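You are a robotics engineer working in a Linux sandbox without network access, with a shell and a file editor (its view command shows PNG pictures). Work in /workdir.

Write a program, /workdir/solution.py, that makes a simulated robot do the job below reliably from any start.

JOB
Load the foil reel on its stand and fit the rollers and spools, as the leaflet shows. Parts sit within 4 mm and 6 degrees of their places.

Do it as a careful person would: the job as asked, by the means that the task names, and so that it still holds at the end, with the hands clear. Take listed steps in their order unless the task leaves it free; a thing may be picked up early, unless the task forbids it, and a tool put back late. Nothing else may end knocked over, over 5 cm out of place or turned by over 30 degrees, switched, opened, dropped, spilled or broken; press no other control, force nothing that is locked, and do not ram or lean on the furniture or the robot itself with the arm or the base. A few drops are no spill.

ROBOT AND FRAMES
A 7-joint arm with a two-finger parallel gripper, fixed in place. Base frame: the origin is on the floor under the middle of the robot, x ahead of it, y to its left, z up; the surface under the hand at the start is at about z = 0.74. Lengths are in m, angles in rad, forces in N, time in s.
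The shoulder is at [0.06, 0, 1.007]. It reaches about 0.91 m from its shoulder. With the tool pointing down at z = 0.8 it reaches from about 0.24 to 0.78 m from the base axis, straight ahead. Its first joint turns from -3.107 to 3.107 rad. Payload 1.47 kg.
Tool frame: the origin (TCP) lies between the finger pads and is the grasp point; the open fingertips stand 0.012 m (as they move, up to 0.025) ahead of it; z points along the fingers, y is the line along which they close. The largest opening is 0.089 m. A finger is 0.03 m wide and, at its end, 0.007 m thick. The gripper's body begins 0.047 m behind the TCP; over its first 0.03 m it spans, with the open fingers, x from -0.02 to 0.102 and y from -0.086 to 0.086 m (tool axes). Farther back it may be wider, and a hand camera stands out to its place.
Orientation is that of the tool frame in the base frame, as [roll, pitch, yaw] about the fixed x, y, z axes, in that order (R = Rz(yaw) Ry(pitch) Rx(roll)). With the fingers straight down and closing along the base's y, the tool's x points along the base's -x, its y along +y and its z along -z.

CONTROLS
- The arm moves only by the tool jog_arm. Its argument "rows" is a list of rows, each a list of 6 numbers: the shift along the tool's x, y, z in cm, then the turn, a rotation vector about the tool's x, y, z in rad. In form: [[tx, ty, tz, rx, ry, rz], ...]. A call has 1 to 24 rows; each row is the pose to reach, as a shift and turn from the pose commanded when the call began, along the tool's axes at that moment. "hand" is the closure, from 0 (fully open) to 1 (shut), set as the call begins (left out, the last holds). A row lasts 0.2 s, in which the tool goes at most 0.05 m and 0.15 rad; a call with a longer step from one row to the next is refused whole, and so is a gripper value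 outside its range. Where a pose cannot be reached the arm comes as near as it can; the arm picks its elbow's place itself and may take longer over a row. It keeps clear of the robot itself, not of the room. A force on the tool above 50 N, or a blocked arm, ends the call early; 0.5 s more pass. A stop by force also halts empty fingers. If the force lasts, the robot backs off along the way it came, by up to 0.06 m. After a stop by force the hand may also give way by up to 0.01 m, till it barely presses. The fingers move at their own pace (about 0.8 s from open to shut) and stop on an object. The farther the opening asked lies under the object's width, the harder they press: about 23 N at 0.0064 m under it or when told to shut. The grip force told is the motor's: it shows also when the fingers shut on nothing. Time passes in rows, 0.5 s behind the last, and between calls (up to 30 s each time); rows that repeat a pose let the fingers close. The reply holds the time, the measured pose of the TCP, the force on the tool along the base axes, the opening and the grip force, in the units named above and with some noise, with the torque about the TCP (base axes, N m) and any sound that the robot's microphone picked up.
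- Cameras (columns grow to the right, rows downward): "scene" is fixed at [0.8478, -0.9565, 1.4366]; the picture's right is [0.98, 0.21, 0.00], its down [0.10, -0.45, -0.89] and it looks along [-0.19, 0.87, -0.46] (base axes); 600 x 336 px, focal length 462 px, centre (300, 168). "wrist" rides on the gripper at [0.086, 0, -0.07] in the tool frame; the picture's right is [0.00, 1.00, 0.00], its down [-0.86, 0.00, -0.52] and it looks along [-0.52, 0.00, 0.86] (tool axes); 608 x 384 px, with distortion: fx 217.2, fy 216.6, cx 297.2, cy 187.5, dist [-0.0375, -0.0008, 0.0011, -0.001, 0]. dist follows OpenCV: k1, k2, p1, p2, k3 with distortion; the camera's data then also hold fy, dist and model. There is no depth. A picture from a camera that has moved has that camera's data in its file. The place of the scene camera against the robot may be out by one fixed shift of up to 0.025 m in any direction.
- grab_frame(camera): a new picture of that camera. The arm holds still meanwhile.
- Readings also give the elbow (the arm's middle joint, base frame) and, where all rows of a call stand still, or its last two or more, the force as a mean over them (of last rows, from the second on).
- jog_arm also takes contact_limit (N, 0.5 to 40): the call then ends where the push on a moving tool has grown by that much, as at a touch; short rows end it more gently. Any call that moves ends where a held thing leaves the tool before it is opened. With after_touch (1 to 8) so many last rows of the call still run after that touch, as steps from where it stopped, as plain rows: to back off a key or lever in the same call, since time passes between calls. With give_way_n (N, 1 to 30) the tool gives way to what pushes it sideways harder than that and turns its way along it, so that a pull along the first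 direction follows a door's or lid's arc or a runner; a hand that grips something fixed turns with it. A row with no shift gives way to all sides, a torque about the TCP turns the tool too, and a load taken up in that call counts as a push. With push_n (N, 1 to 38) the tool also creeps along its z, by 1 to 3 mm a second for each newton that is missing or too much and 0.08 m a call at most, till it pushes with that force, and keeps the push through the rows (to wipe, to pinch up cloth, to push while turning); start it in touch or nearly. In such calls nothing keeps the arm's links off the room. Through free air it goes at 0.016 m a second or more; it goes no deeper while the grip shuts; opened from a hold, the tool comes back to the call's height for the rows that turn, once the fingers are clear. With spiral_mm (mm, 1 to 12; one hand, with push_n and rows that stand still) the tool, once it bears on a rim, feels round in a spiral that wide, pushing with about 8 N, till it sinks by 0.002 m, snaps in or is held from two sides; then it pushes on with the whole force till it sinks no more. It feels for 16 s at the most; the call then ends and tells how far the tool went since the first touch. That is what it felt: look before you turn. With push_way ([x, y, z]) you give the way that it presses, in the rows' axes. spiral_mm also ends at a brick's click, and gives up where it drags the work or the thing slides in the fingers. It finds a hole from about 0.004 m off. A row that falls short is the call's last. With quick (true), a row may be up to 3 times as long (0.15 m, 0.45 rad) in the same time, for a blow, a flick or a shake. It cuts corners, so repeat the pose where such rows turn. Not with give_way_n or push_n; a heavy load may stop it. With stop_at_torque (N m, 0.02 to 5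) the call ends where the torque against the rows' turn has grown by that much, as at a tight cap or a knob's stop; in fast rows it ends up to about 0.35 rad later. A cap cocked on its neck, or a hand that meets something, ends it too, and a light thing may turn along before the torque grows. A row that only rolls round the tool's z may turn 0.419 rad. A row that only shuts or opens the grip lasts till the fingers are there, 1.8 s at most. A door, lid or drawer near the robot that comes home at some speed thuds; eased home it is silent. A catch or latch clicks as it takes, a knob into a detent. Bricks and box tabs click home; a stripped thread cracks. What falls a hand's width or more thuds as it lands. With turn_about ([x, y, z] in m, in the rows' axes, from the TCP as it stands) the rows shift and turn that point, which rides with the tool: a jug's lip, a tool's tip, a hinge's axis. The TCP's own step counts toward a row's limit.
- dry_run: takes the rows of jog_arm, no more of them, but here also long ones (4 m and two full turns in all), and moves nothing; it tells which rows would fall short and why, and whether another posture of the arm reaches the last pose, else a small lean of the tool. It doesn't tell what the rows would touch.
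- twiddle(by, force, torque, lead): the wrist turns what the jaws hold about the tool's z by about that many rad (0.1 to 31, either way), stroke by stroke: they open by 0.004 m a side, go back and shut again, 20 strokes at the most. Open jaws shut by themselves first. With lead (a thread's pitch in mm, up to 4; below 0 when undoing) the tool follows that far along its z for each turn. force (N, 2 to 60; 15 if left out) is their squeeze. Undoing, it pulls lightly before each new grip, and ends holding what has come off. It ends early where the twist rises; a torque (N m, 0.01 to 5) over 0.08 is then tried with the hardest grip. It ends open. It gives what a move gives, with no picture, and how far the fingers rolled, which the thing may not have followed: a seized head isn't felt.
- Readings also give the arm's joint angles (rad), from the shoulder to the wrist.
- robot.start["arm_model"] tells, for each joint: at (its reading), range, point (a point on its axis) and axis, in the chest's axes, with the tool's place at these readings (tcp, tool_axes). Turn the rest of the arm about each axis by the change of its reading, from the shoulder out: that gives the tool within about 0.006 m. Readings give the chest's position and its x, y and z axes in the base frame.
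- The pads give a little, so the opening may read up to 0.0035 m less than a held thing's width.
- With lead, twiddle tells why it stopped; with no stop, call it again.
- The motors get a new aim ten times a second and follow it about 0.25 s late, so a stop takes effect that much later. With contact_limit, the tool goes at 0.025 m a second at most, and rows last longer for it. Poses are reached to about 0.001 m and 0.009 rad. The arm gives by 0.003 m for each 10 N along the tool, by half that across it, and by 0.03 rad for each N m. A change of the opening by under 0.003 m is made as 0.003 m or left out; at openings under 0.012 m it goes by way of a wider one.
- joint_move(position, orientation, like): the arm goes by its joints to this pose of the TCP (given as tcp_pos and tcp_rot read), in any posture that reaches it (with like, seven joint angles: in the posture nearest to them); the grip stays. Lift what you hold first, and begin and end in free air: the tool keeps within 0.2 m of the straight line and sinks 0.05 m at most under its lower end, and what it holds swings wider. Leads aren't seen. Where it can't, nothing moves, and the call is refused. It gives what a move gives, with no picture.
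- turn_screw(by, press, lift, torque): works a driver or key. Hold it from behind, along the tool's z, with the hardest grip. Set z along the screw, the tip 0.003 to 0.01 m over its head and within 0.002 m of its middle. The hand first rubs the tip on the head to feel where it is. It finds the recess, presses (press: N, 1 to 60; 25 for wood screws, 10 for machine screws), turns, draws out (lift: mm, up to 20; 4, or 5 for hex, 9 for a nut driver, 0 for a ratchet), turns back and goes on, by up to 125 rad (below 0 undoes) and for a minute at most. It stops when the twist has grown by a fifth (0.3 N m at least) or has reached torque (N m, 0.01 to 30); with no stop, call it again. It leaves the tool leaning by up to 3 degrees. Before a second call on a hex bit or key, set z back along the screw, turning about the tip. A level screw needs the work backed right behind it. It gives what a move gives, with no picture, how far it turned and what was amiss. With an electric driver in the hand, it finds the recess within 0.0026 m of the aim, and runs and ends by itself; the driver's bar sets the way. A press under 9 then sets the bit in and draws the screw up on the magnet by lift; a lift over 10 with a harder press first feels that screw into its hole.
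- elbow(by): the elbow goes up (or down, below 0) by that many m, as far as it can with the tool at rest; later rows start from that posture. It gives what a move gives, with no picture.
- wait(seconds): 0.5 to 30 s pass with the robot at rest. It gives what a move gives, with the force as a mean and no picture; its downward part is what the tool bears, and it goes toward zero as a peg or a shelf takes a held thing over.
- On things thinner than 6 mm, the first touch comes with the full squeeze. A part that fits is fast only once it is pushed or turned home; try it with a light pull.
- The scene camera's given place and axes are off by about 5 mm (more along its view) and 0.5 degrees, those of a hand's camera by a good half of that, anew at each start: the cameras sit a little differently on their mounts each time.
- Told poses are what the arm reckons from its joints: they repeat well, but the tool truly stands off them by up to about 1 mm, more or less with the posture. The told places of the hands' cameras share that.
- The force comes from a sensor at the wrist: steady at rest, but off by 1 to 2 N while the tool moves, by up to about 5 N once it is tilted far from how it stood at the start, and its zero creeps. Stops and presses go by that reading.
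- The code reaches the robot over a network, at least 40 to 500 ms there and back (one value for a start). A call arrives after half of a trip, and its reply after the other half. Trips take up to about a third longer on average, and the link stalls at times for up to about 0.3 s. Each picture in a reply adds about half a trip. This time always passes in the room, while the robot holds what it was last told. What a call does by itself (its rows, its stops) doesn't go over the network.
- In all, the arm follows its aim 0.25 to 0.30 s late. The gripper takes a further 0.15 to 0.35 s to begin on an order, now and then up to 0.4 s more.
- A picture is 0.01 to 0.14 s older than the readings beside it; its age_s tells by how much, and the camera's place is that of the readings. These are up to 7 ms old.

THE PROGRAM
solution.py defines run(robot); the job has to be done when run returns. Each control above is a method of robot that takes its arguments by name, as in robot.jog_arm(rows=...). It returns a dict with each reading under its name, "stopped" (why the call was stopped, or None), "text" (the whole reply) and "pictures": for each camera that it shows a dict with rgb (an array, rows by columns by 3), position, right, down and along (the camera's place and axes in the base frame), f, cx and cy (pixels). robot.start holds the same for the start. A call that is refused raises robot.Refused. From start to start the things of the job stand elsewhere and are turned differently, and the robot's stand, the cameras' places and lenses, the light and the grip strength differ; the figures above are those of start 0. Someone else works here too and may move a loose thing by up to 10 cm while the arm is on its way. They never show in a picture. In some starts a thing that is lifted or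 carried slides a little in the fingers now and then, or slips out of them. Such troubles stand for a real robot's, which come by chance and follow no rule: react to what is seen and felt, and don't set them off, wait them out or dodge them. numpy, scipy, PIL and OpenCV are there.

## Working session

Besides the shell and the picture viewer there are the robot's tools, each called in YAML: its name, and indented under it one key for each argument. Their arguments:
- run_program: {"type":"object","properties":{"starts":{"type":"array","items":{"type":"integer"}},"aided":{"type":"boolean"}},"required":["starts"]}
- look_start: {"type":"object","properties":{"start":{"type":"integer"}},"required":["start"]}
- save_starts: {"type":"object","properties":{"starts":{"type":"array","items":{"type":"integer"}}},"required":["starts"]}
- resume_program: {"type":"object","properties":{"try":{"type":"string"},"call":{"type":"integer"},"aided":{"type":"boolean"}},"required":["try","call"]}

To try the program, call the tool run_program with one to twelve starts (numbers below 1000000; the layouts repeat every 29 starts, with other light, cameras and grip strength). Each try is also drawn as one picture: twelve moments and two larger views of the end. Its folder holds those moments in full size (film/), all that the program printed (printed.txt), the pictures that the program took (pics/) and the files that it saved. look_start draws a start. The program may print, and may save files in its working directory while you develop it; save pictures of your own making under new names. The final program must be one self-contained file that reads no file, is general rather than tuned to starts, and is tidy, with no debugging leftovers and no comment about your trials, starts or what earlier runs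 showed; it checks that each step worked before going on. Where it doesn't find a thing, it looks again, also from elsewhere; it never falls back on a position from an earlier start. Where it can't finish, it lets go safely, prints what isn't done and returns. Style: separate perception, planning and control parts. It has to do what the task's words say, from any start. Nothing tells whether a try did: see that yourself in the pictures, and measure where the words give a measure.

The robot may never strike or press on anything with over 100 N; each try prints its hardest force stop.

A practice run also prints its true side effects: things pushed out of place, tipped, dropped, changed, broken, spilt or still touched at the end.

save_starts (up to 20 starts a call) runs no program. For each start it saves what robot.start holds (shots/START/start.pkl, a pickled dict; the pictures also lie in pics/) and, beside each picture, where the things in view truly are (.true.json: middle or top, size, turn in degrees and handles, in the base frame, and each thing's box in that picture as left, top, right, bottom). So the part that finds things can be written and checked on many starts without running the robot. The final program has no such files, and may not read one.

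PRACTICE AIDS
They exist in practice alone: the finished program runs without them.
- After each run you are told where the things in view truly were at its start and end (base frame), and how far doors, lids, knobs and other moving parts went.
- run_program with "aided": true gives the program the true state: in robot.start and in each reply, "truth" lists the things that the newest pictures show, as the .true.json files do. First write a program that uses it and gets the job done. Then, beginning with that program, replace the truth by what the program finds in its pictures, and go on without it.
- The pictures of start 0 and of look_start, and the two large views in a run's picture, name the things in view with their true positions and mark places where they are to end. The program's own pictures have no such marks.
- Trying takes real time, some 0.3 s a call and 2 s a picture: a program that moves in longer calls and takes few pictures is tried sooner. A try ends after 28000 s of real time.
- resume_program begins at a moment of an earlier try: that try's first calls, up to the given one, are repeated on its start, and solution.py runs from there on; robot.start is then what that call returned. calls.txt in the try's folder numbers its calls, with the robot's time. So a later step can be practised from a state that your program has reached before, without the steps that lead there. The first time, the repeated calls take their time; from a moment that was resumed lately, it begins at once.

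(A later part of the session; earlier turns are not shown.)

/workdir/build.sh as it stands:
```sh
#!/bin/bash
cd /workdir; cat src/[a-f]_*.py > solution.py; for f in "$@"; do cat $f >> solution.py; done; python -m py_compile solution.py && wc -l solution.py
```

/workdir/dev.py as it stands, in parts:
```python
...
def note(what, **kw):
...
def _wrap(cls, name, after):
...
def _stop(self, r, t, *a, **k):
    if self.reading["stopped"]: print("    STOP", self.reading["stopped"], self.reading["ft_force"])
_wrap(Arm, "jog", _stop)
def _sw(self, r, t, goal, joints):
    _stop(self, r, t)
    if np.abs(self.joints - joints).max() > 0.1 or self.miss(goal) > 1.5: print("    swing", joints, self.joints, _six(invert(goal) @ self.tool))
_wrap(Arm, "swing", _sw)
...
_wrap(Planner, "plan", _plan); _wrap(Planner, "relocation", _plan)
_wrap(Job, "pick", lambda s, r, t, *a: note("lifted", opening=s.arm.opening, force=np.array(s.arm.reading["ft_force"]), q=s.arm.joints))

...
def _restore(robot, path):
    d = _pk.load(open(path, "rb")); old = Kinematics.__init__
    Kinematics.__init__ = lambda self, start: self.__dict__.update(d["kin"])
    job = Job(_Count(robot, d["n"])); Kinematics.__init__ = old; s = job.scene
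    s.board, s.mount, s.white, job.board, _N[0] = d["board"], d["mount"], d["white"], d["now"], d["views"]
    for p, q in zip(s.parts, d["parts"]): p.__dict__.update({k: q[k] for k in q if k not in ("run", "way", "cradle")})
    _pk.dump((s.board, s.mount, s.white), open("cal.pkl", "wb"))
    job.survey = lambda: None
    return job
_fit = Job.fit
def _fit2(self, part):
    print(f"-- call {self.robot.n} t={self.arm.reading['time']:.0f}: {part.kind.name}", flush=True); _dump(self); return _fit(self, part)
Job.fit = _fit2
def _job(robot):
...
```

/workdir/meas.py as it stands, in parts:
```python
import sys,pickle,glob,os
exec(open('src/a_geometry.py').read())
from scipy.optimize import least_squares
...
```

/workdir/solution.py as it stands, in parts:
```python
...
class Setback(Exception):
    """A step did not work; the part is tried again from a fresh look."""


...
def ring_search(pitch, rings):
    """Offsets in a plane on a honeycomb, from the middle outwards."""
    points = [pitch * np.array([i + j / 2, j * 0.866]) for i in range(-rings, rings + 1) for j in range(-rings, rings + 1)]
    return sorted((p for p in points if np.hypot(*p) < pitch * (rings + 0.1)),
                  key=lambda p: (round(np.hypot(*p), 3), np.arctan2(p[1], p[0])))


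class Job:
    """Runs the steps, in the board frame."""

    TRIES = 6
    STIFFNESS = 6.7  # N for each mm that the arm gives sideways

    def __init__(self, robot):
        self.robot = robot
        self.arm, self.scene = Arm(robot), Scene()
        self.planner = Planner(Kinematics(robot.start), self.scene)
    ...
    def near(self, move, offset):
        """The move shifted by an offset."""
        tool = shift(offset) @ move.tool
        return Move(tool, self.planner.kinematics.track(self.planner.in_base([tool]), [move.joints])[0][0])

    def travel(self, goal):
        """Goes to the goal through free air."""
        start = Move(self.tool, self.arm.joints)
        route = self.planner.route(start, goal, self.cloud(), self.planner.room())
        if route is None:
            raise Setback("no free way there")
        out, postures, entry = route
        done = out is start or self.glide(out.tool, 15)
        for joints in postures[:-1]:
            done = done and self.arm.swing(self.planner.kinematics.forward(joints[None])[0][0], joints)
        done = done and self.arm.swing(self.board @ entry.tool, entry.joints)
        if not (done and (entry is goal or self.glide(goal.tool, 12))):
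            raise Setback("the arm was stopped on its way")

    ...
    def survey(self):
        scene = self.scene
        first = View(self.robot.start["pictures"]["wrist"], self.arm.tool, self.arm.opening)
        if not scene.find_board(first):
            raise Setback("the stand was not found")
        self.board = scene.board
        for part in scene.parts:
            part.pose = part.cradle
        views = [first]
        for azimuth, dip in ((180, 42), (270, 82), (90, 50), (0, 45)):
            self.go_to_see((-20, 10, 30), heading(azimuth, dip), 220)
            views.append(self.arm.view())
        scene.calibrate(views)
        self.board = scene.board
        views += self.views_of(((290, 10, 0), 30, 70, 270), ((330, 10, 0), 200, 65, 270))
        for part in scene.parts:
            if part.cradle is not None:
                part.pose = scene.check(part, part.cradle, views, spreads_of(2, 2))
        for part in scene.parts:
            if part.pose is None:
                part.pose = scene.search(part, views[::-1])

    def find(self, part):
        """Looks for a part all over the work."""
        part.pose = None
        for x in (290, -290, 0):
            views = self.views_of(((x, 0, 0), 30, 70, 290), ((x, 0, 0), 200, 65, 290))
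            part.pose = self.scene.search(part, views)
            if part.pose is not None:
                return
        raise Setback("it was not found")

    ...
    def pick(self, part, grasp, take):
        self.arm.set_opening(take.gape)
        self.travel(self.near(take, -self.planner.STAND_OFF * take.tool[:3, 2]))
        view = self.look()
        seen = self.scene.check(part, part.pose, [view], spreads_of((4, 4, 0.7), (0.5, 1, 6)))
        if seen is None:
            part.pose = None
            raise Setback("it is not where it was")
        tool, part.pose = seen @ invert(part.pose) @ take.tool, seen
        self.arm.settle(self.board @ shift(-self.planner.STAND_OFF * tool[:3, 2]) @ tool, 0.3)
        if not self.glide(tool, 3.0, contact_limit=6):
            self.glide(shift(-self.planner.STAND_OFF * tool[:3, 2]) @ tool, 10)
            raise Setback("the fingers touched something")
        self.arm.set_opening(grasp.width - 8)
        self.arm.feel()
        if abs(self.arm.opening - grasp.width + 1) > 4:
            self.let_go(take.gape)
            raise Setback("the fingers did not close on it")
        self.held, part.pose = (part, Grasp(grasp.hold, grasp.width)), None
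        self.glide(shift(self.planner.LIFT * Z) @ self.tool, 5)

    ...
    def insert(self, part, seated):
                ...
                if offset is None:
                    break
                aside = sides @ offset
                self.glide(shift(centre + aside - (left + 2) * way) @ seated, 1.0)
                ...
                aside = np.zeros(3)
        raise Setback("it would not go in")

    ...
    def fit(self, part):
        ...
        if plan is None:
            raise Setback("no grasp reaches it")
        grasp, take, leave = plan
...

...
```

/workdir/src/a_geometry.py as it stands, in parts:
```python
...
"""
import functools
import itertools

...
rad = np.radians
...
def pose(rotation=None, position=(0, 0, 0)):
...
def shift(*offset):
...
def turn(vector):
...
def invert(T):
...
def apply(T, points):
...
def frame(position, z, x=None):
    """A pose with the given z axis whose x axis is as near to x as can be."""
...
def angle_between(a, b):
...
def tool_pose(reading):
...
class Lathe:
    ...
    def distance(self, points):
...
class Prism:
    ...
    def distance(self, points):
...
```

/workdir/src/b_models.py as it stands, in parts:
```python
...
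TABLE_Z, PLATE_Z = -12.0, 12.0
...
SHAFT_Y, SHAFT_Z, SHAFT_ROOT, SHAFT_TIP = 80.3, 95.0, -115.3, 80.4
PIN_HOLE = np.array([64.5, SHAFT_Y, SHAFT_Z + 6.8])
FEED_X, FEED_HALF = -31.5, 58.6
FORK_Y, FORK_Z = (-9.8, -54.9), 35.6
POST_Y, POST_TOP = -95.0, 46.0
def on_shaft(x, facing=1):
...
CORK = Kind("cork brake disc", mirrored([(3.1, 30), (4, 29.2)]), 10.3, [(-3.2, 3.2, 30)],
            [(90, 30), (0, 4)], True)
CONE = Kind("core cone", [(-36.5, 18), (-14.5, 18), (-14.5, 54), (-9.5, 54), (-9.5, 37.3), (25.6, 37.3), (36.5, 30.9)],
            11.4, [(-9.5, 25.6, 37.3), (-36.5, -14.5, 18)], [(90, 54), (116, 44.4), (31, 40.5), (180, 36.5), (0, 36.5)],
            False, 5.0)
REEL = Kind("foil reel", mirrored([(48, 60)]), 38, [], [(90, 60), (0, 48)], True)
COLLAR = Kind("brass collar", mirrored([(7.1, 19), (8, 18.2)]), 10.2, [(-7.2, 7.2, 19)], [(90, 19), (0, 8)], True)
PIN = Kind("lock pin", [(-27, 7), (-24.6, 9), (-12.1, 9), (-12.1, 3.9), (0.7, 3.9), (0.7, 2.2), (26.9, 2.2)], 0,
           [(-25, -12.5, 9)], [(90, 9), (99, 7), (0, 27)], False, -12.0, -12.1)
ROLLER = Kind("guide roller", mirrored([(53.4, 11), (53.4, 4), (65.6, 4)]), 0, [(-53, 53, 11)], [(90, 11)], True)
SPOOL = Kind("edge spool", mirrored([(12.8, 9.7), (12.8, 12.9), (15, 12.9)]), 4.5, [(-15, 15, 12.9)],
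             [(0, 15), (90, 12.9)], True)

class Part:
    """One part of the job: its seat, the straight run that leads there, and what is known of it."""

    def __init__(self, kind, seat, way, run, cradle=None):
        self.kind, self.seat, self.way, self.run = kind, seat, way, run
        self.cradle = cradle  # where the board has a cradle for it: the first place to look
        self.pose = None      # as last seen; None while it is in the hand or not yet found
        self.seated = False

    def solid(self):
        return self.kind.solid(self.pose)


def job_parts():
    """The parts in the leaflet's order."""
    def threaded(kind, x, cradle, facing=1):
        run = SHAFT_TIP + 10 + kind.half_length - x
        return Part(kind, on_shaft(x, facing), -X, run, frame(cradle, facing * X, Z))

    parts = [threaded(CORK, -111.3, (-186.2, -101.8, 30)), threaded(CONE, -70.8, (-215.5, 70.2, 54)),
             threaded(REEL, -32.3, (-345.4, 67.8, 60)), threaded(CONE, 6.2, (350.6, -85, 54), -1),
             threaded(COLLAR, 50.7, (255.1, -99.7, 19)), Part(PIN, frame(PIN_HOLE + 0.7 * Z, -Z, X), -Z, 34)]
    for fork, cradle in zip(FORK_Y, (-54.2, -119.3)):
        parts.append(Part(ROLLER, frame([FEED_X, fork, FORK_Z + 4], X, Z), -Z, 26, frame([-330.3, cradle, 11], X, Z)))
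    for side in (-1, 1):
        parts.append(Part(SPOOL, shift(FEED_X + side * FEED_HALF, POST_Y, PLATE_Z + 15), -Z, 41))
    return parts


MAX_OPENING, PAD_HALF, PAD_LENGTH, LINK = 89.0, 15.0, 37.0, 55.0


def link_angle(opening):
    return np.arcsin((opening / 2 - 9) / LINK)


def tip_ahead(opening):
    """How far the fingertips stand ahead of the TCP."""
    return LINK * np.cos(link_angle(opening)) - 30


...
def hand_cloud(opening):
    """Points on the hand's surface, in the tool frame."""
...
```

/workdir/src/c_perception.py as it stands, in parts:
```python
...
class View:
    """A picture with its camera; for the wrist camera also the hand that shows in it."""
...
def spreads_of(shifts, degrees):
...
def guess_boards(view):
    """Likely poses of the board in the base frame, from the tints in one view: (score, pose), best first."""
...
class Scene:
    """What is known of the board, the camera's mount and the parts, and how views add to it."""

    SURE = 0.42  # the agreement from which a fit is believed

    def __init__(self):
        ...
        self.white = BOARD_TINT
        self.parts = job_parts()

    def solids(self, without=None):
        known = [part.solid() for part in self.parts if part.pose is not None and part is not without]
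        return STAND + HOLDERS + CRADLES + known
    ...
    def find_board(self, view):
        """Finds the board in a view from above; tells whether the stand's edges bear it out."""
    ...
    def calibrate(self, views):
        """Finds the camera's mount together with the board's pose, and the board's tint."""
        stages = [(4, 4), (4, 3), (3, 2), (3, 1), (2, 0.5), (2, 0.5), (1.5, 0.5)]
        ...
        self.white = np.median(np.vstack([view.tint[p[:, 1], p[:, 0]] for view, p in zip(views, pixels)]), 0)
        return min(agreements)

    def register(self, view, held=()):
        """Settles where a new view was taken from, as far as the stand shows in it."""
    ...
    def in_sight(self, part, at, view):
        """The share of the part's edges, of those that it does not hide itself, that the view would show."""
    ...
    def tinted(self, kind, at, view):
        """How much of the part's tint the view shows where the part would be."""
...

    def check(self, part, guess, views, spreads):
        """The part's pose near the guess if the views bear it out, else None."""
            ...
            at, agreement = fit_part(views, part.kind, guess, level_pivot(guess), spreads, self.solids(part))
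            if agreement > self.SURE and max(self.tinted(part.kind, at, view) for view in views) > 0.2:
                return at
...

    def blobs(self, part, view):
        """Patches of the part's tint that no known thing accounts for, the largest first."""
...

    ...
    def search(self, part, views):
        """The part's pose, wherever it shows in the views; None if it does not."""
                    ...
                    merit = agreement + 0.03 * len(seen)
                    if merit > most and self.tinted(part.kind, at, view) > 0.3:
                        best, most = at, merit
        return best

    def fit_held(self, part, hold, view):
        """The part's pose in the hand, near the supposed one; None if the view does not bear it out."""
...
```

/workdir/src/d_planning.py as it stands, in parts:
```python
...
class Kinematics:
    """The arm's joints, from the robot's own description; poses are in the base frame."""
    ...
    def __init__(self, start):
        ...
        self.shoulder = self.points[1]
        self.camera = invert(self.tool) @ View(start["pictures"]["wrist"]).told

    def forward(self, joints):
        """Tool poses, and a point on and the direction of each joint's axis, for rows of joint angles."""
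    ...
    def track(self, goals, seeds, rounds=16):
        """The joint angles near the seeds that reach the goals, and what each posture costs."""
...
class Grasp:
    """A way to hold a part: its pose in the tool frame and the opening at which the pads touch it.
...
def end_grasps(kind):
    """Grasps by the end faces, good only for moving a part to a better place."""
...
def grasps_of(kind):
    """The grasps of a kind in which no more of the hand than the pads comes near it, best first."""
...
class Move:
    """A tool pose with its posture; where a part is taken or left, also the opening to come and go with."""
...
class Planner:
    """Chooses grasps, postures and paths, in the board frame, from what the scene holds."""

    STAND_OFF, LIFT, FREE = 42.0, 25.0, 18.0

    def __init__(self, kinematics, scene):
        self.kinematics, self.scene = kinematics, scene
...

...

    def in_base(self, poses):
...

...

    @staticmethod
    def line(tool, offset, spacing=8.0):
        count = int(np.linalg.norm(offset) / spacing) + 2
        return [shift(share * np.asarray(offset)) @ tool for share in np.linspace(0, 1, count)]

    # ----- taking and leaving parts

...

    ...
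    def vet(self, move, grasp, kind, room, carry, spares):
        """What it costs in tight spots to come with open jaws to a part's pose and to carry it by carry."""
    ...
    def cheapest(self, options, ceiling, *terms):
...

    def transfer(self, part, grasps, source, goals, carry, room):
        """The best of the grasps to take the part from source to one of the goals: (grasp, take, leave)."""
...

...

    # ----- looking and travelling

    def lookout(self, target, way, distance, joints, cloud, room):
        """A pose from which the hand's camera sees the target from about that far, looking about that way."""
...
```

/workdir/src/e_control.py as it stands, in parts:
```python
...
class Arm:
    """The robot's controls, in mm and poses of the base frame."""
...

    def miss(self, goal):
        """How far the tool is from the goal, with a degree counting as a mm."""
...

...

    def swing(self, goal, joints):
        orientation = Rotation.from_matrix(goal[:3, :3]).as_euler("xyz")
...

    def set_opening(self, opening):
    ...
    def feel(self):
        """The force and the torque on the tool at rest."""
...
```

```bash
cd /workdir; export OMP_NUM_THREADS=1 OPENBLAS_NUM_THREADS=1
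python - <<'E'
p='src/b_models.py'; s=open(p).read()
old=s[s.index("class Part:"):s.index("MAX_OPENING, PAD_HALF")]
new='''class Part:
    """One part of the job: its seat, the straight run that leads there, and what is known of it.

    A part whose seat leaves the fingers little room is let go short of it, for the next one to press home.
    """

    def __init__(self, kind, seat, way, run, cradle=None, short=0.0):
        self.kind, self.seat, self.way, self.run, self.short = kind, seat, way, run, short
        self.goal = shift(-short * way) @ seat
        self.threaded = abs(way @ X) > 0.5
        self.cradle = cradle  # where the board has a cradle for it: the first place to look
        self.pose = None      # as last seen; None while it is in the hand or not yet found
        self.lost_at = None   # where it went missing

    def solid(self):
        return self.kind.solid(self.pose)

    def errors(self, at):
        """How far a pose lies before the seat and beside the way to it, and by how many degrees it leans."""
        offset = self.seat[:3, 3] - at[:3, 3]
        lean = np.degrees(angle_between(at[:3, 2], self.seat[:3, 2]))
        return (offset @ self.way, np.linalg.norm(np.cross(offset, self.way)),
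                min(lean, 180 - lean) if self.kind.reversible else lean)

    @property
    def seated(self):
        if self.pose is None:
            return False
        before, beside, lean = self.errors(self.pose)
        return np.hypot(before, beside) < 3.2 + self.short and lean < 5.5 and (self.kind is not COLLAR or before < 1.4)

    @property
    def engaged(self):
        """Whether it sits somewhere on its way to the seat."""
        before, beside, lean = self.errors(self.pose)
        return -5 < before < self.run - 10 and beside < 5 and lean < 10 and (self.threaded or self.kind is not ROLLER)


def job_parts():
    """The parts in the leaflet's order."""
    def threaded(kind, x, cradle, facing=1, short=0.0):
        run = SHAFT_TIP + 10 + kind.half_length - x - short
        return Part(kind, on_shaft(x, facing), -X, run, frame(cradle, facing * X, Z), short)

    parts = [threaded(CORK, -111.3, (-186.2, -101.8, 30), short=1.8), threaded(CONE, -70.8, (-215.5, 70.2, 54)),
             threaded(REEL, -32.3, (-345.4, 67.8, 60), short=1.2), threaded(CONE, 6.2, (350.6, -85, 54), -1),
             threaded(COLLAR, 50.7, (255.1, -99.7, 19)), Part(PIN, frame(PIN_HOLE + 0.7 * Z, -Z, X), -Z, 34)]
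    for fork, cradle in zip(FORK_Y, (-54.2, -119.3)):
        parts.append(Part(ROLLER, frame([FEED_X, fork, FORK_Z + 4], X, Z), -Z, 26, frame([-330.3, cradle, 11], X, Z)))
    for side in (-1, 1):
        parts.append(Part(SPOOL, shift(FEED_X + side * FEED_HALF, POST_Y, PLATE_Z + 15), -Z, 41))
    return parts


'''
s=s.replace(old,new).replace("and (self.threaded or self.kind is not ROLLER)","and self.kind is not ROLLER"); open(p,'w').write(s)

p='src/d_planning.py'; s=open(p).read()
old=s[s.index("    def transfer(self"):s.index("    # ----- looking and travelling")]
new='''    def transfer(self, part, grasps, source, lift, goals, carry, room):
        """The best of the grasps to take the part from source to one of the goals: (grasp, take, leave).

        lift and carry lead from the source and from the goal into free air.
        """
        sources, goals = self.spins(self.both_ways(source, part.kind is REEL)), self.spins(goals)
        best, ceiling, patience = None, np.inf, 4
        for first in range(0, len(grasps), 30):
            batch = grasps[first:first + 30]
            patience -= best is not None
            if batch[0].cost > ceiling - 0.2 or patience == 0:
                break
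            pairs = [(g, t) for g, t in zip(batch, self.options(batch, sources, room)) if t]
            leaves = self.options([g for g, _ in pairs], goals, room) if pairs else []
            hopes = [(g.cost + t[0][0] + s[0][0], g, t, s) for (g, t), s in zip(pairs, leaves) if s]
            for hope, grasp, takes, leaves in sorted(hopes, key=lambda entry: entry[0]):
                if hope > ceiling - 0.1:
                    break
                left = ceiling - grasp.cost
                take = self.cheapest(takes, left - leaves[0][0], grasp, part.kind, room, lift, self.TAKING)
                leave = take and self.cheapest(leaves, left - take.cost, grasp, part.kind, room, carry, self.LEAVING)
                if leave:
                    best, ceiling = (grasp, take, leave), grasp.cost + take.cost + leave.cost
        return best

    def plan(self, part, source=None):
        """How to take the part from where it is straight to its seat; None if no grasp does both."""
        lift = -part.way if source is None and part.engaged else self.LIFT * Z
        return self.transfer(part, grasps_of(part.kind), part.pose if source is None else source, lift,
                             self.both_ways(part.goal, part.kind.reversible), -part.run * part.way, self.room(part))

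    def leaving(self, part, grasp, goals, carry, like=None):
        """How to leave a part, held as it is, at one of the goals, preferably with the tool much as in like."""
        room, spins = self.room(part), self.spins(goals)
        if like is not None:
            at = like.tool @ grasp.hold
            goal = max(goals, key=lambda goal: goal[:3, 2] @ at[:3, 2])
            tool = frame(goal[:3, 3], goal[:3, 2], at[:3, 0]) @ invert(grasp.hold)
            move = Move(tool, self.kinematics.track(self.in_base([tool]), [like.joints])[0][0])
            if np.isfinite(self.vet(move, grasp, part.kind, room, carry, self.LEAVING)):
                return move
        return self.cheapest(self.options([grasp], spins, room)[0], np.inf, grasp, part.kind, room, carry, self.LEAVING)

    def resting_places(self, part, near):
        """Lists of poses in which the part could be set down, each list at one free spot that is easy to reach."""
        foot = apply(invert(self.scene.board), self.kinematics.shoulder)
        spots = np.array([(x, y, 0.0) for x in range(-380, 381, 20) for y in range(-120, 121, 20)])
        others = [s for s in self.scene.solids(part) if s.reach > 3]
        clear = np.min([solid.distance(spots + 5 * Z) for solid in others], 0) - part.kind.body.reach
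        merit = np.minimum(clear, 55) - 0.15 * np.abs(np.linalg.norm((spots - foot)[:, :2], axis=1) - 560)
        merit -= 0.02 * np.linalg.norm(spots - near, axis=1)
        chosen = []
        for k in np.argsort(-merit):
            if clear[k] > 8 and len(chosen) < 3 and all(np.linalg.norm(spots[k] - spot) > 70 for spot in chosen):
                chosen.append(spots[k])
        return [[shift(spot + height * Z) @ turn(yaw * Z) @ turn(rad(tilt) * Y)
                 for yaw in (rad(np.arange(0, 360, 45)) if tilt % 180 else [0])]
                for spot, (tilt, height) in itertools.product(chosen, part.kind.rests[:2])]

    def relocation(self, part):
        """How to take the part and set it down where a straight plan exists; None if there is no such way."""
        kind, room, lift = part.kind, self.room(part), self.LIFT * Z
        grasps = sorted(grasps_of(kind) + end_grasps(kind), key=lambda grasp: grasp.cost)
        options = self.options(grasps, self.spins(self.both_ways(part.pose, kind is REEL)), room)
        grasps = [grasp for grasp, takes in zip(grasps, options)
                  if self.cheapest(takes[:6], np.inf, grasp, kind, room, lift, self.TAKING)]
        for places in self.resting_places(part, part.pose[:3, 3]) if grasps else ():
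            goals = [goal for place in places if self.plan(part, place) for goal in self.both_ways(place, kind.reversible)]
            plan = goals and self.transfer(part, grasps, part.pose, lift, goals, lift, room)
            if plan:
                return plan
        return None

'''
s=s.replace(old,new)
s=s.replace('''    STAND_OFF, LIFT, FREE = 42.0, 25.0, 18.0
''','''    STAND_OFF, LIFT, FREE = 42.0, 25.0, 18.0
    TAKING, LEAVING = (16, 11, 7), (9, 6, 4)  # by how much the jaws may be wider than the part
''')
s=s.replace('''    @staticmethod
    def spins(poses):''','''    @staticmethod
    def both_ways(at, reversible):
        return [at, at @ turn(np.pi * X)] if reversible else [at]

    @staticmethod
    def spins(poses):''')
open(p,'w').write(s)

p='src/e_control.py'; s=open(p).read()
old=s[s.index("    def miss(self"):s.index("    def swing(self")]
s=s.replace(old,'')
open(p,'w').write(s)

p='src/c_perception.py'; s=open(p).read()
s=s.replace('''                    if merit > most and self.tinted(part.kind, at, view) > 0.3:
                        best, most = at, merit
        return best
''','''                    merit -= 0.15 * sum(np.linalg.norm(at[:3, 3] - spot) < 15 for spot in self.refuted)
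                    if merit > most and self.tinted(part.kind, at, view) > 0.3:
                        best, most = at, merit
                if most > self.PLAIN:
                    return best
        return best
''')
s=s.replace('''    SURE = 0.42  # the agreement from which a fit is believed
''','''    SURE, PLAIN = 0.42, 0.7  # the agreement from which a fit is believed, and from which no other is sought
''')
s=s.replace('''        self.parts = job_parts()

    def solids''','''        self.parts = job_parts()
        self.refuted = []  # spots where a close look did not show what was expected

    def solids''')
open(p,'w').write(s)
E
cat > src/f_job.py <<'E'


# =============================================================================
# The job
# =============================================================================

class Setback(Exception):
    """A step did not work; the part is tried again from a fresh look."""


def heading(azimuth, dip):
    return np.array([np.cos(rad(dip)) * np.cos(rad(azimuth)), np.cos(rad(dip)) * np.sin(rad(azimuth)), -np.sin(rad(dip))])


def ring_search(pitch, rings):
    """Offsets in a plane on a honeycomb, from the middle outwards."""
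    points = [pitch * np.array([i + j / 2, j * 0.866]) for i in range(-rings, rings + 1) for j in range(-rings, rings + 1)]
    return sorted((p for p in points if np.hypot(*p) < pitch * (rings + 0.1)),
                  key=lambda p: (round(np.hypot(*p), 3), np.arctan2(p[1], p[0])))


class Job:
    """Runs the steps, in the board frame."""

    TRIES = 8
    STIFFNESS = 6.7  # N for each mm that the arm gives sideways
    STAND_MIDDLE = np.array([-20.0, 10.0, 30.0])

    def __init__(self, robot):
        self.robot = robot
        self.arm, self.scene = Arm(robot), Scene()
        self.planner = Planner(Kinematics(robot.start), self.scene)
        self.board = None                # the board's pose by the newest view
        self.part = self.grasp = None    # what the hand holds, and how

    # ----- moving

    @property
    def tool(self):
        return invert(self.board) @ self.arm.tool

    def cloud(self):
        cloud = hand_cloud(max(self.arm.opening, 19))
        return np.vstack([cloud, apply(self.grasp.hold, self.part.kind.cloud)]) if self.part else cloud

    def mind_grip(self):
        if self.part and self.arm.opening < self.grasp.width / 3:
            self.part.lost_at = (self.tool @ self.grasp.hold)[:3, 3] * [1, 1, 0]
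            self.part = self.grasp = None
            raise Setback("it slipped out of the fingers")

    def glide(self, tool, *pace, **options):
        free = self.arm.glide(self.board @ tool, *pace, **options)
        if self.part and not free:
            self.arm.feel()
        self.mind_grip()
        return free

    def near(self, move, offset):
        """The move shifted by an offset."""
        tool = shift(offset) @ move.tool
        return Move(tool, self.planner.kinematics.track(self.planner.in_base([tool]), [move.joints])[0][0])

    def travel(self, goal):
        """Goes to the goal through free air."""
        start = Move(self.tool, self.arm.joints)
        route = self.planner.route(start, goal, self.cloud(), self.planner.room())
        if route is None:
            raise Setback("there is no free way there")
        out, postures, entry = route
        done = out is start or self.glide(out.tool, 15)
        poses = list(self.planner.kinematics.forward(np.array(postures))[0][:-1]) + [self.board @ entry.tool]
        done = done and all(self.arm.swing(at, joints) for at, joints in zip(poses, postures))
        if not (done and (entry is goal or self.glide(goal.tool, 12))):
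            self.arm.feel()
            self.mind_grip()
            raise Setback("the arm was stopped on its way")

    # ----- looking

    def look(self):
        self.mind_grip()
        held = [(self.part.kind, self.grasp.hold)] if self.part else []
        view = self.scene.register(self.arm.view(self.arm.opening + (1 if self.part else 0)), held)
        self.board = view.board
        return view

    def go_to_see(self, target, azimuth, dip, distance):
        move = self.planner.lookout(np.array(target, float), heading(azimuth, dip), distance, self.arm.joints,
                                    self.cloud(), self.planner.room())
        if move is None:
            raise Setback("there is no pose to look from")
        self.travel(move)

    def views_of(self, *sights, look=None):
        """Views from those of the sights (target, azimuth, dip, distance) that the arm can get to."""
        views = []
        for sight in sights:
            with contextlib.suppress(Setback):
                self.go_to_see(*sight)
                views.append((look or self.look)())
        return views

    def stand_views(self):
        """Views that may show the stand: the one at the start, then from above where the scene camera suggests."""
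        yield View(self.robot.start["pictures"]["wrist"], tool_pose(self.robot.start))
        for azimuth, dip in ((90, 80), (180, 60), (0, 60)):
            for _, board in guess_boards(View(self.robot.grab_frame(camera="scene")["pictures"]["scene"]))[:2]:
                self.scene.board = self.board = board
                yield from self.views_of((self.STAND_MIDDLE, azimuth, dip, 350), look=self.arm.view)

    def survey(self):
        """Finds the board and the camera's mount, then the parts."""
        scene = self.scene
        for part in scene.parts:
            part.pose = part.cradle
        for view in self.stand_views():
            if scene.find_board(view):
                self.board = scene.board
                sights = [(self.STAND_MIDDLE, azimuth, dip, 220) for azimuth, dip in ((180, 42), (270, 82), (90, 50), (0, 45))]
                views = [view] + self.views_of(*sights, look=self.arm.view)
                if len(views) > 3 and scene.calibrate(views):
                    break
        else:
            for part in scene.parts:
                part.pose = None
            raise Setback("the stand was not found")
        self.board = scene.board
        views += self.views_of(((290, 10, 0), 30, 70, 270), ((330, 10, 0), 200, 65, 270))
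        for part in scene.parts:
            if part.cradle is not None:
                part.pose = scene.check(part, part.cradle, views, spreads_of(2, 2))
        for part in scene.parts:
            if part.pose is None:
                part.pose = scene.search(part, views[::-1])

    def find(self, part):
        """Looks for a part round where it went missing, then all over the work, from more and more sides."""
        spots = [(x, 0, 0) for x in (290, -290, 0)]
        if part.lost_at is not None:
            spots = [part.lost_at] + sorted(spots, key=lambda spot: np.linalg.norm(spot - part.lost_at))
        for sides in (((30, 70), (200, 65)), ((100, 50), (290, 65))):
            for spot in spots:
                views = self.views_of(*[(spot, azimuth, dip, 280) for azimuth, dip in sides])
                part.pose = self.scene.on_its_way(part, views)
                if part.pose is None:
                    part.pose = self.scene.search(part, views)
                if part.pose is not None:
                    return
        raise Setback("it was not found")

    # ----- taking and leaving a part

    def back_off(self, aside=(0, 0, 0)):
        """Draws the open fingers clear of what they are round."""
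        goal = shift(aside) @ self.tool @ shift(0, 0, -self.planner.STAND_OFF)
        return any(self.glide(goal, 4.0, contact_limit=limit) for limit in (8, 12, 16))

    def pick(self, part, grasp, take):
        """Comes up to the part, looks at it closely and grips it."""
        def short_of(distance):
            return seen @ invert(expected) @ take.tool @ shift(0, 0, -distance)

        expected = part.pose
        self.arm.set_opening(take.gape)
        self.travel(self.near(take, -self.planner.STAND_OFF * take.tool[:3, 2]))
        seen = part.pose = self.scene.check(part, expected, [self.look()], spreads_of((4, 4, 0.7), (0.5, 1, 6)))
        if seen is None:
            part.lost_at = expected[:3, 3] * [1, 1, 0]
            self.scene.refuted.append(expected[:3, 3])
            raise Setback("it is not where it was")
        if np.abs(apply(seen, part.kind.cloud) - apply(expected, part.kind.cloud)).max() > 4:
            raise Setback("it has moved")
        self.glide(short_of(self.planner.STAND_OFF - 4), 5.0)
        if not (self.glide(short_of(12), 3.0, contact_limit=6) and self.glide(short_of(0), 1.5, contact_limit=6)):
            self.glide(short_of(self.planner.STAND_OFF), 10.0)
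            raise Setback("the fingers touched something")
        self.arm.set_opening(0)
        self.arm.feel()
        if abs(self.arm.opening - grasp.width + 0.7) > 3.5:
            self.arm.set_opening(take.gape)
            self.back_off()
            raise Setback("the fingers did not close on it")
        self.part, self.grasp = part, Grasp(grasp.hold, grasp.width, overhang=grasp.overhang)
        part.pose = None

    def let_go(self, gape, aside=(0, 0, 0)):
        self.part.pose = self.tool @ self.grasp.hold
        self.part = self.grasp = None
        self.arm.set_opening(gape)
        self.back_off(aside)

    def aim(self, leave, goals, carry):
        """Brings the held part to carry before a goal, by how it shows in the hand; gives the move onto the goal."""
        part, grasp = self.part, self.grasp
        for _ in range(4):
            start = self.near(leave, carry)
            if np.abs(start.joints - self.arm.joints).max() > 0.35 or np.abs(start.tool - self.tool).max() > 12:
                self.travel(start)
            else:
                self.glide(start.tool, 5.0)
            before = apply(grasp.hold, part.kind.cloud)
            hold = self.scene.fit_held(part, grasp.hold, self.look())
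            if hold is None:
                raise Setback("it does not show in the hand as it should")
            grasp.hold = hold
            leave = self.planner.leaving(part, grasp, goals, carry, leave)
            if leave is None:
                raise Setback("it lies badly in the hand")
            if np.abs(apply(hold, part.kind.cloud) - before).max() < 2.5 and np.abs(leave.joints - start.joints).max() < 1.2:
                break
        return leave

    def put_down(self, leave):
        lift = self.planner.LIFT * Z
        with contextlib.suppress(Setback):
            leave = self.aim(leave, [leave.part_pose], lift)
        self.glide(shift(lift) @ leave.tool, 5.0)
        if self.glide(shift(3 * Z) @ leave.tool, 2.0, contact_limit=5):
            self.glide(shift(-2 * Z) @ leave.tool, 0.5, contact_limit=2.5)
        self.let_go(leave.gape)

    # ----- seating a part

    def insert(self, part, home):
        """Runs the held part along its way until the tool is at home; tells whether it got there."""
        def left():
            return (home[:3, 3] - self.tool[:3, 3]) @ way

        way, beyond = part.way, 0 if part.short else 3 if part.threaded else 1.5
        offsets = iter(ring_search(0.5 if part.threaded else 0.9, 2)[1:])
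        tare, _ = self.arm.feel()
        centre, aside, shove = np.zeros(3), np.zeros(3), 12
        for _ in range(60):
            slow = left() < 12 or left() > part.run - 36
            to = max(left() - (14 if part.threaded else 7), -beyond) if slow else max(left() - 45, 8)
            limit = shove if part.threaded and left() < part.run - 36 else 6
            free = self.glide(shift(centre + aside - to * way) @ home, 0.6 if slow else 2.5, contact_limit=limit)
            force, torque = self.arm.feel()
            push = (force - tare) @ self.board[:3, :3]
            note("insert", left=left(), free=free, push=push, torque=torque @ self.board[:3, :3], off=self.tool[:3, 3] - home[:3, 3])
            blocked = not free or push @ way < -limit
            if left() < 2.2 and (blocked or to == -beyond):
                self.glide(shift(min(push @ way, 0) / self.STIFFNESS * way) @ self.tool)
                return True
            sideways = push - (push @ way) * way
            if not blocked or np.linalg.norm(sideways) > 4:
                centre = np.cross(way, np.cross(self.tool[:3, 3] - home[:3, 3], way)) + sideways / self.STIFFNESS
                aside = np.zeros(3)
            if blocked:
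                offset, shove = next(offsets, None), min(shove + 4, 24)
                if offset is None:
                    break
                aside = frame([0, 0, 0], way)[:3, :2] @ offset
                self.glide(shift(-3 * way) @ self.tool, 1.5)
                self.glide(shift(centre + aside - left() * way) @ home, 1.5)
        self.glide(shift(centre - part.run * way) @ home, 2.5, contact_limit=15)
        return False

    def seat(self, part, leave, engaged):
        goals, carry = self.planner.both_ways(part.goal, part.kind.reversible), -part.run * part.way
        for attempt in range(3):
            if engaged and attempt == 0:
                home = shift((part.errors(self.tool @ self.grasp.hold)[0] - part.short) * part.way) @ self.tool
            else:
                leave = self.aim(leave, goals, carry)
                home = leave.tool
                self.glide(shift(carry) @ home, 5.0)
            if self.insert(part, home):
                self.let_go(leave.gape, -2 * part.way * part.threaded)
                return
        raise Setback("it would not go in")

    def confirm(self, part):
        """Sees where a part has come to rest after it was let go."""
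        expected = part.pose
        part.pose = self.scene.check(part, expected, [self.look()], spreads_of(2, 2))
        for azimuth, dip in ((150, 55), (60, 55)):
            if not part.seated:
                views = self.views_of((expected[:3, 3], azimuth, dip, 170))
                part.pose = self.scene.check(part, expected, views, spreads_of(3, 3))
        part.lost_at = expected[:3, 3] * [1, 1, 0]

    # ----- the whole

    def attempt(self, part):
        """Takes the part to its seat or, where no grasp allows that, to a place from which one does."""
        if part.pose is None:
            self.find(part)
            if part.seated:
                return
        plan = self.planner.plan(part)
        straight, engaged = plan is not None, part.engaged
        plan = plan or self.planner.relocation(part)
        if plan is None:
            part.lost_at, part.pose = part.pose[:3, 3] * [1, 1, 0], None
            raise Setback("no grasp reaches it")
        grasp, take, leave = plan
        self.pick(part, grasp, take)
        if not (straight and engaged):
            self.glide(shift(self.planner.LIFT * Z) @ self.tool, 5.0)
        if straight:
            self.seat(part, leave, engaged)
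            self.confirm(part)
        else:
            leave.part_pose = leave.tool @ grasp.hold
            self.put_down(leave)

    def free_hand(self):
        """Sets down what the hand still holds."""
        if self.part is None:
            return
        part = self.part
        for places in self.planner.resting_places(part, self.tool[:3, 3]):
            goals = [goal for place in places for goal in self.planner.both_ways(place, part.kind.reversible)]
            leave = self.planner.leaving(part, self.grasp, goals, self.planner.LIFT * Z)
            if leave is not None:
                leave.part_pose = leave.tool @ self.grasp.hold
                with contextlib.suppress(Setback):
                    self.travel(self.near(leave, self.planner.LIFT * Z))
                    self.put_down(leave)
            if self.part is None:
                return
        with contextlib.suppress(Setback):
            self.glide(shift(-250 * Z) @ self.tool, 2.0, contact_limit=4)
            self.let_go(min(self.grasp.width + 10, MAX_OPENING))

    def fit(self, part):
        for _ in range(self.TRIES):
            try:
                if not part.seated:
                    self.attempt(part)
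            except (Setback, self.robot.Refused) as trouble:
                print(f"{part.kind.name}: {trouble}")
                self.free_hand()
        if not part.seated:
            raise Setback(f"the {part.kind.name} could not be fitted")

    def inspect(self):
        """Measures every part on the stand anew, and leaves the hand well above it."""
        views = self.views_of(*[(self.STAND_MIDDLE + (0, 0, 25), azimuth, dip, 240)
                                for azimuth, dip in ((150, 50), (40, 50), (90, 75))])
        for part in self.scene.parts:
            part.lost_at = part.seat[:3, 3] * [1, 1, 0]
            if any(self.scene.in_sight(part, part.seat, view) > 0.3 for view in views):
                part.pose = self.scene.check(part, part.seat, views, spreads_of(3, 3))

    def run(self):
        try:
            self.survey()
            for _ in range(3):
                for part in self.scene.parts:
                    self.fit(part)
                self.inspect()
                if all(part.seated for part in self.scene.parts):
                    break
        except (Setback, self.robot.Refused) as trouble:
            print(f"Stopped: {trouble}.")
            if self.board is not None:
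                self.views_of((self.STAND_MIDDLE, 90, 75, 300), look=self.arm.feel)
        missing = [part.kind.name for part in self.scene.parts if not part.seated]
        print("Not done: " + ", ".join(missing) + "." if missing else "All parts are in their places.")


def run(robot):
    Job(robot).run()
E
python - <<'E'
p='src/a_geometry.py'; s=open(p).read(); s=s.replace("import functools\n","import contextlib\nimport functools\n"); open(p,'w').write(s)
p='src/c_perception.py'; s=open(p).read()
s=s.replace('''        return min(agreements)
''','''        return np.mean(agreements) > 0.5
''').replace('''"""Finds the camera's mount together with the board's pose, and the board's tint."""''','''"""Finds the camera's mount, the board's pose and the board's tint; tells whether the views agree on them."""''')
s=s.replace('''    def blobs(self, part, view):''','''    def on_its_way(self, part, views):
        """The part's pose if the views show it anywhere on the run to its seat, else None."""
        for before in np.arange(0, part.run - 10, 6):
            at = self.check(part, shift(-before * part.way) @ part.seat, views, spreads_of(3, 3), self.PLAIN - 0.12)
            if at is not None:
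                return at
        return None

    def blobs(self, part, view):''')
s=s.replace("def check(self, part, guess, views, spreads):","def check(self, part, guess, views, spreads, least=SURE):").replace("if agreement > self.SURE and max(self.tinted","if agreement > least and max(self.tinted")
open(p,'w').write(s)
p='dev.py'; s=open(p).read()
s=s.replace("or self.miss(goal) > 1.5","or np.abs(self.tool - goal).max() > 2.5")
s=s.replace('''if k not in ("run", "way", "cradle")})''','''if k in ("pose", "lost_at")})''')
s=s.replace("_fit = Job.fit","_fit = Job.attempt").replace("Job.fit = _fit2","Job.attempt = _fit2")
s=s.replace('''print("    STOP", self.reading["stopped"], self.reading["ft_force"])''','''print("    STOP", self.reading["stopped"][:70], self.reading["ft_force"])''')
s=s.replace('''_wrap(Job, "pick", lambda s, r, t, *a: note("lifted", opening=s.arm.opening, force=np.array(s.arm.reading["ft_force"]), q=s.arm.joints))''','''_wrap(Job, "pick", lambda s, r, t, *a: note("gripped", opening=s.arm.opening, force=np.array(s.arm.reading["ft_force"]), q=s.arm.joints))
_wrap(Job, "confirm", lambda s, r, t, p: note("confirm", errors=None if p.pose is None else np.array(p.errors(p.pose)), seated=p.seated))
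_wrap(Job, "inspect", lambda s, r, t: [note("final " + p.kind.name, errors=None if p.pose is None else np.array(p.errors(p.pose))) for p in s.scene.parts])''')
open(p,'w').write(s)
E
./build.sh dev.py
```

```text
1789 solution.py
```

resume_program:
  try: "008_start3"
  call: 105

```text
start 3: the program ran to its end; ended at 1000 s after 378 calls; force stops 0; side effects: none; picture: runs/011_start3/film.png
truly, at the start (base frame, m): cork brake disc middle [0.2, 0.364, 0.782], turned 45.0 degrees; core cone middle [0.3, 0.506, 0.806], turned 101.0 degrees; core cone middle [0.591, -0.004, 0.806], turned 169.0 degrees; narrow foil reel middle [0.207, 0.596, 0.812], turned 45.0 degrees; brass collar middle [0.513, 0.053, 0.771], turned 45.0 degrees; lock pin middle [0.754, 0.091, 0.761], turned -100.0 degrees; guide roller middle [0.131, 0.499, 0.763], turned -135.0 degrees; edge spool middle [0.515, 0.163, 0.767], turned -133.0 degrees; guide roller middle [0.085, 0.453, 0.763], turned -135.0 degrees; edge spool middle [0.482, 0.095, 0.767], turned -136.0 degrees
truly, at the end (base frame, m): cork brake disc middle [0.381, 0.439, 0.846], turned -135.0 degrees; core cone middle [0.41, 0.41, 0.846], turned -43.0 degrees; core cone middle [0.464, 0.356, 0.846], turned -48.0 degrees; narrow foil reel middle [0.437, 0.383, 0.845], turned -135.0 degrees; brass collar middle [0.496, 0.324, 0.847], turned -135.0 degrees; lock pin middle [0.505, 0.315, 0.857], turned -124.0 degrees; guide roller middle [0.374, 0.319, 0.792], turned 45.0 degrees; edge spool middle [0.272, 0.3, 0.779], turned -7.0 degrees; guide roller middle [0.341, 0.287, 0.792], turned 45.0 degrees; edge spool middle [0.355, 0.217, 0.779], turned -62.0 degrees; reel stand middle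 [0.396, 0.325, 0.816], turned -45.0 degrees; reel parts board middle [0.403, 0.304, 0.759], turned -45.0 degrees; reel stand leaflet middle [0.772, 0.356, 0.873], turned -42.0 degrees
    -0.01   1.  ] d=[ 0.42  0.08 -0.5 ] agree=0.76
    check edge spool at=[ 27.37 -95.42  26.31  -0.01  -0.01   1.  ] d=[ 0.27 -0.42 -0.69] agree=0.78
    final cork brake disc errors=[0.22 0.43 0.66]
    final core cone errors=[0.63 1.22 0.13]
    final foil reel errors=[0.23 1.79 0.12]
    final core cone errors=[0.56 0.23 0.09]
    final brass collar errors=[0.57 0.64 1.03]
    final lock pin errors=None
    final guide roller errors=[0.13 0.86 0.08]
    final guide roller errors=[-0.14  0.46  0.3 ]
    final edge spool errors=[-0.5   0.43  0.41]
    final edge spool errors=[-0.69  0.5   0.43]
-- call 473 t=980: lock pin
  view 50 t=984
    register d=[ 0.51 -0.   -0.09 -0.01  0.04  0.01]
  view 51 t=987
    register d=[-0.27 -0.52  0.25  0.08  0.02 -0.03]
    check lock pin at=[ 64.4   79.98 105.14  -0.01  -0.    -1.  ] d=[-0.1  -0.32  2.64] agree=0.81
  view 52 t=991
    register d=[-0.05  0.22  0.04 -0.06 -0.01  0.05]
  view 53 t=996
    register d=[ 0.39  0.17 -0.67 -0.03  0.07 -0.  ]
  view 54 t=1000
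    register d=[ 0.39  0.27 -0.07 -0.03  0.08  0.02]
    check cork brake disc at=[-111.24   80.12   94.5     1.      0.01   -0.01] d=[ 0.06 -0.18 -0.5 ] agree=0.7
    check core cone at=[-70.26  80.54  93.98   1.    -0.     0.  ] d=[ 0.54  0.24 -1.02] agree=0.85
    check foil reel at=[-32.13  80.17  93.17   1.     0.     0.  ] d=[ 0.17 -0.13 -1.83] agree=0.78
    check core cone at=[ 6.58 80.25 94.75 -1.   -0.    0.  ] d=[ 0.38 -0.05 -0.25] agree=0.79
    check brass collar at=[51.31 80.99 94.78  1.   -0.02  0.  ] d=[ 0.61  0.69 -0.22] agree=0.68
    check lock pin at=None d=None agree=0.34
    check guide roller at=[-30.74  -9.47  39.73   1.     0.    -0.  ] d=[0.76 0.33 0.13] agree=0.71
    check guide roller at=[-31.78 -55.14  39.8    1.     0.    -0.01] d=[-0.28 -0.24  0.2 ] agree=0.71
    check edge spool at=[-89.69 -94.91  26.81  -0.    -0.     1.  ] d=[ 0.41  0.09 -0.19] agree=0.78
    check edge spool at=[ 27.22 -95.49  26.31   0.    -0.     1.  ] d=[ 0.12 -0.49 -0.69] agree=0.78
    final cork brake disc errors=[0.06 0.53 0.68]
    final core cone errors=[0.54 1.05 0.16]
    final foil reel errors=[0.17 1.83 0.14]
    final core cone errors=[0.38 0.26 0.06]
    final brass collar errors=[0.61 0.72 1.02]
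    final lock pin errors=None
    final guide roller errors=[0.13 0.83 0.19]
    final guide roller errors=[0.2  0.37 0.41]
    final edge spool errors=[-0.19  0.42  0.21]
    final edge spool errors=[-0.69  0.5   0.18]
Not done: lock pin.
```

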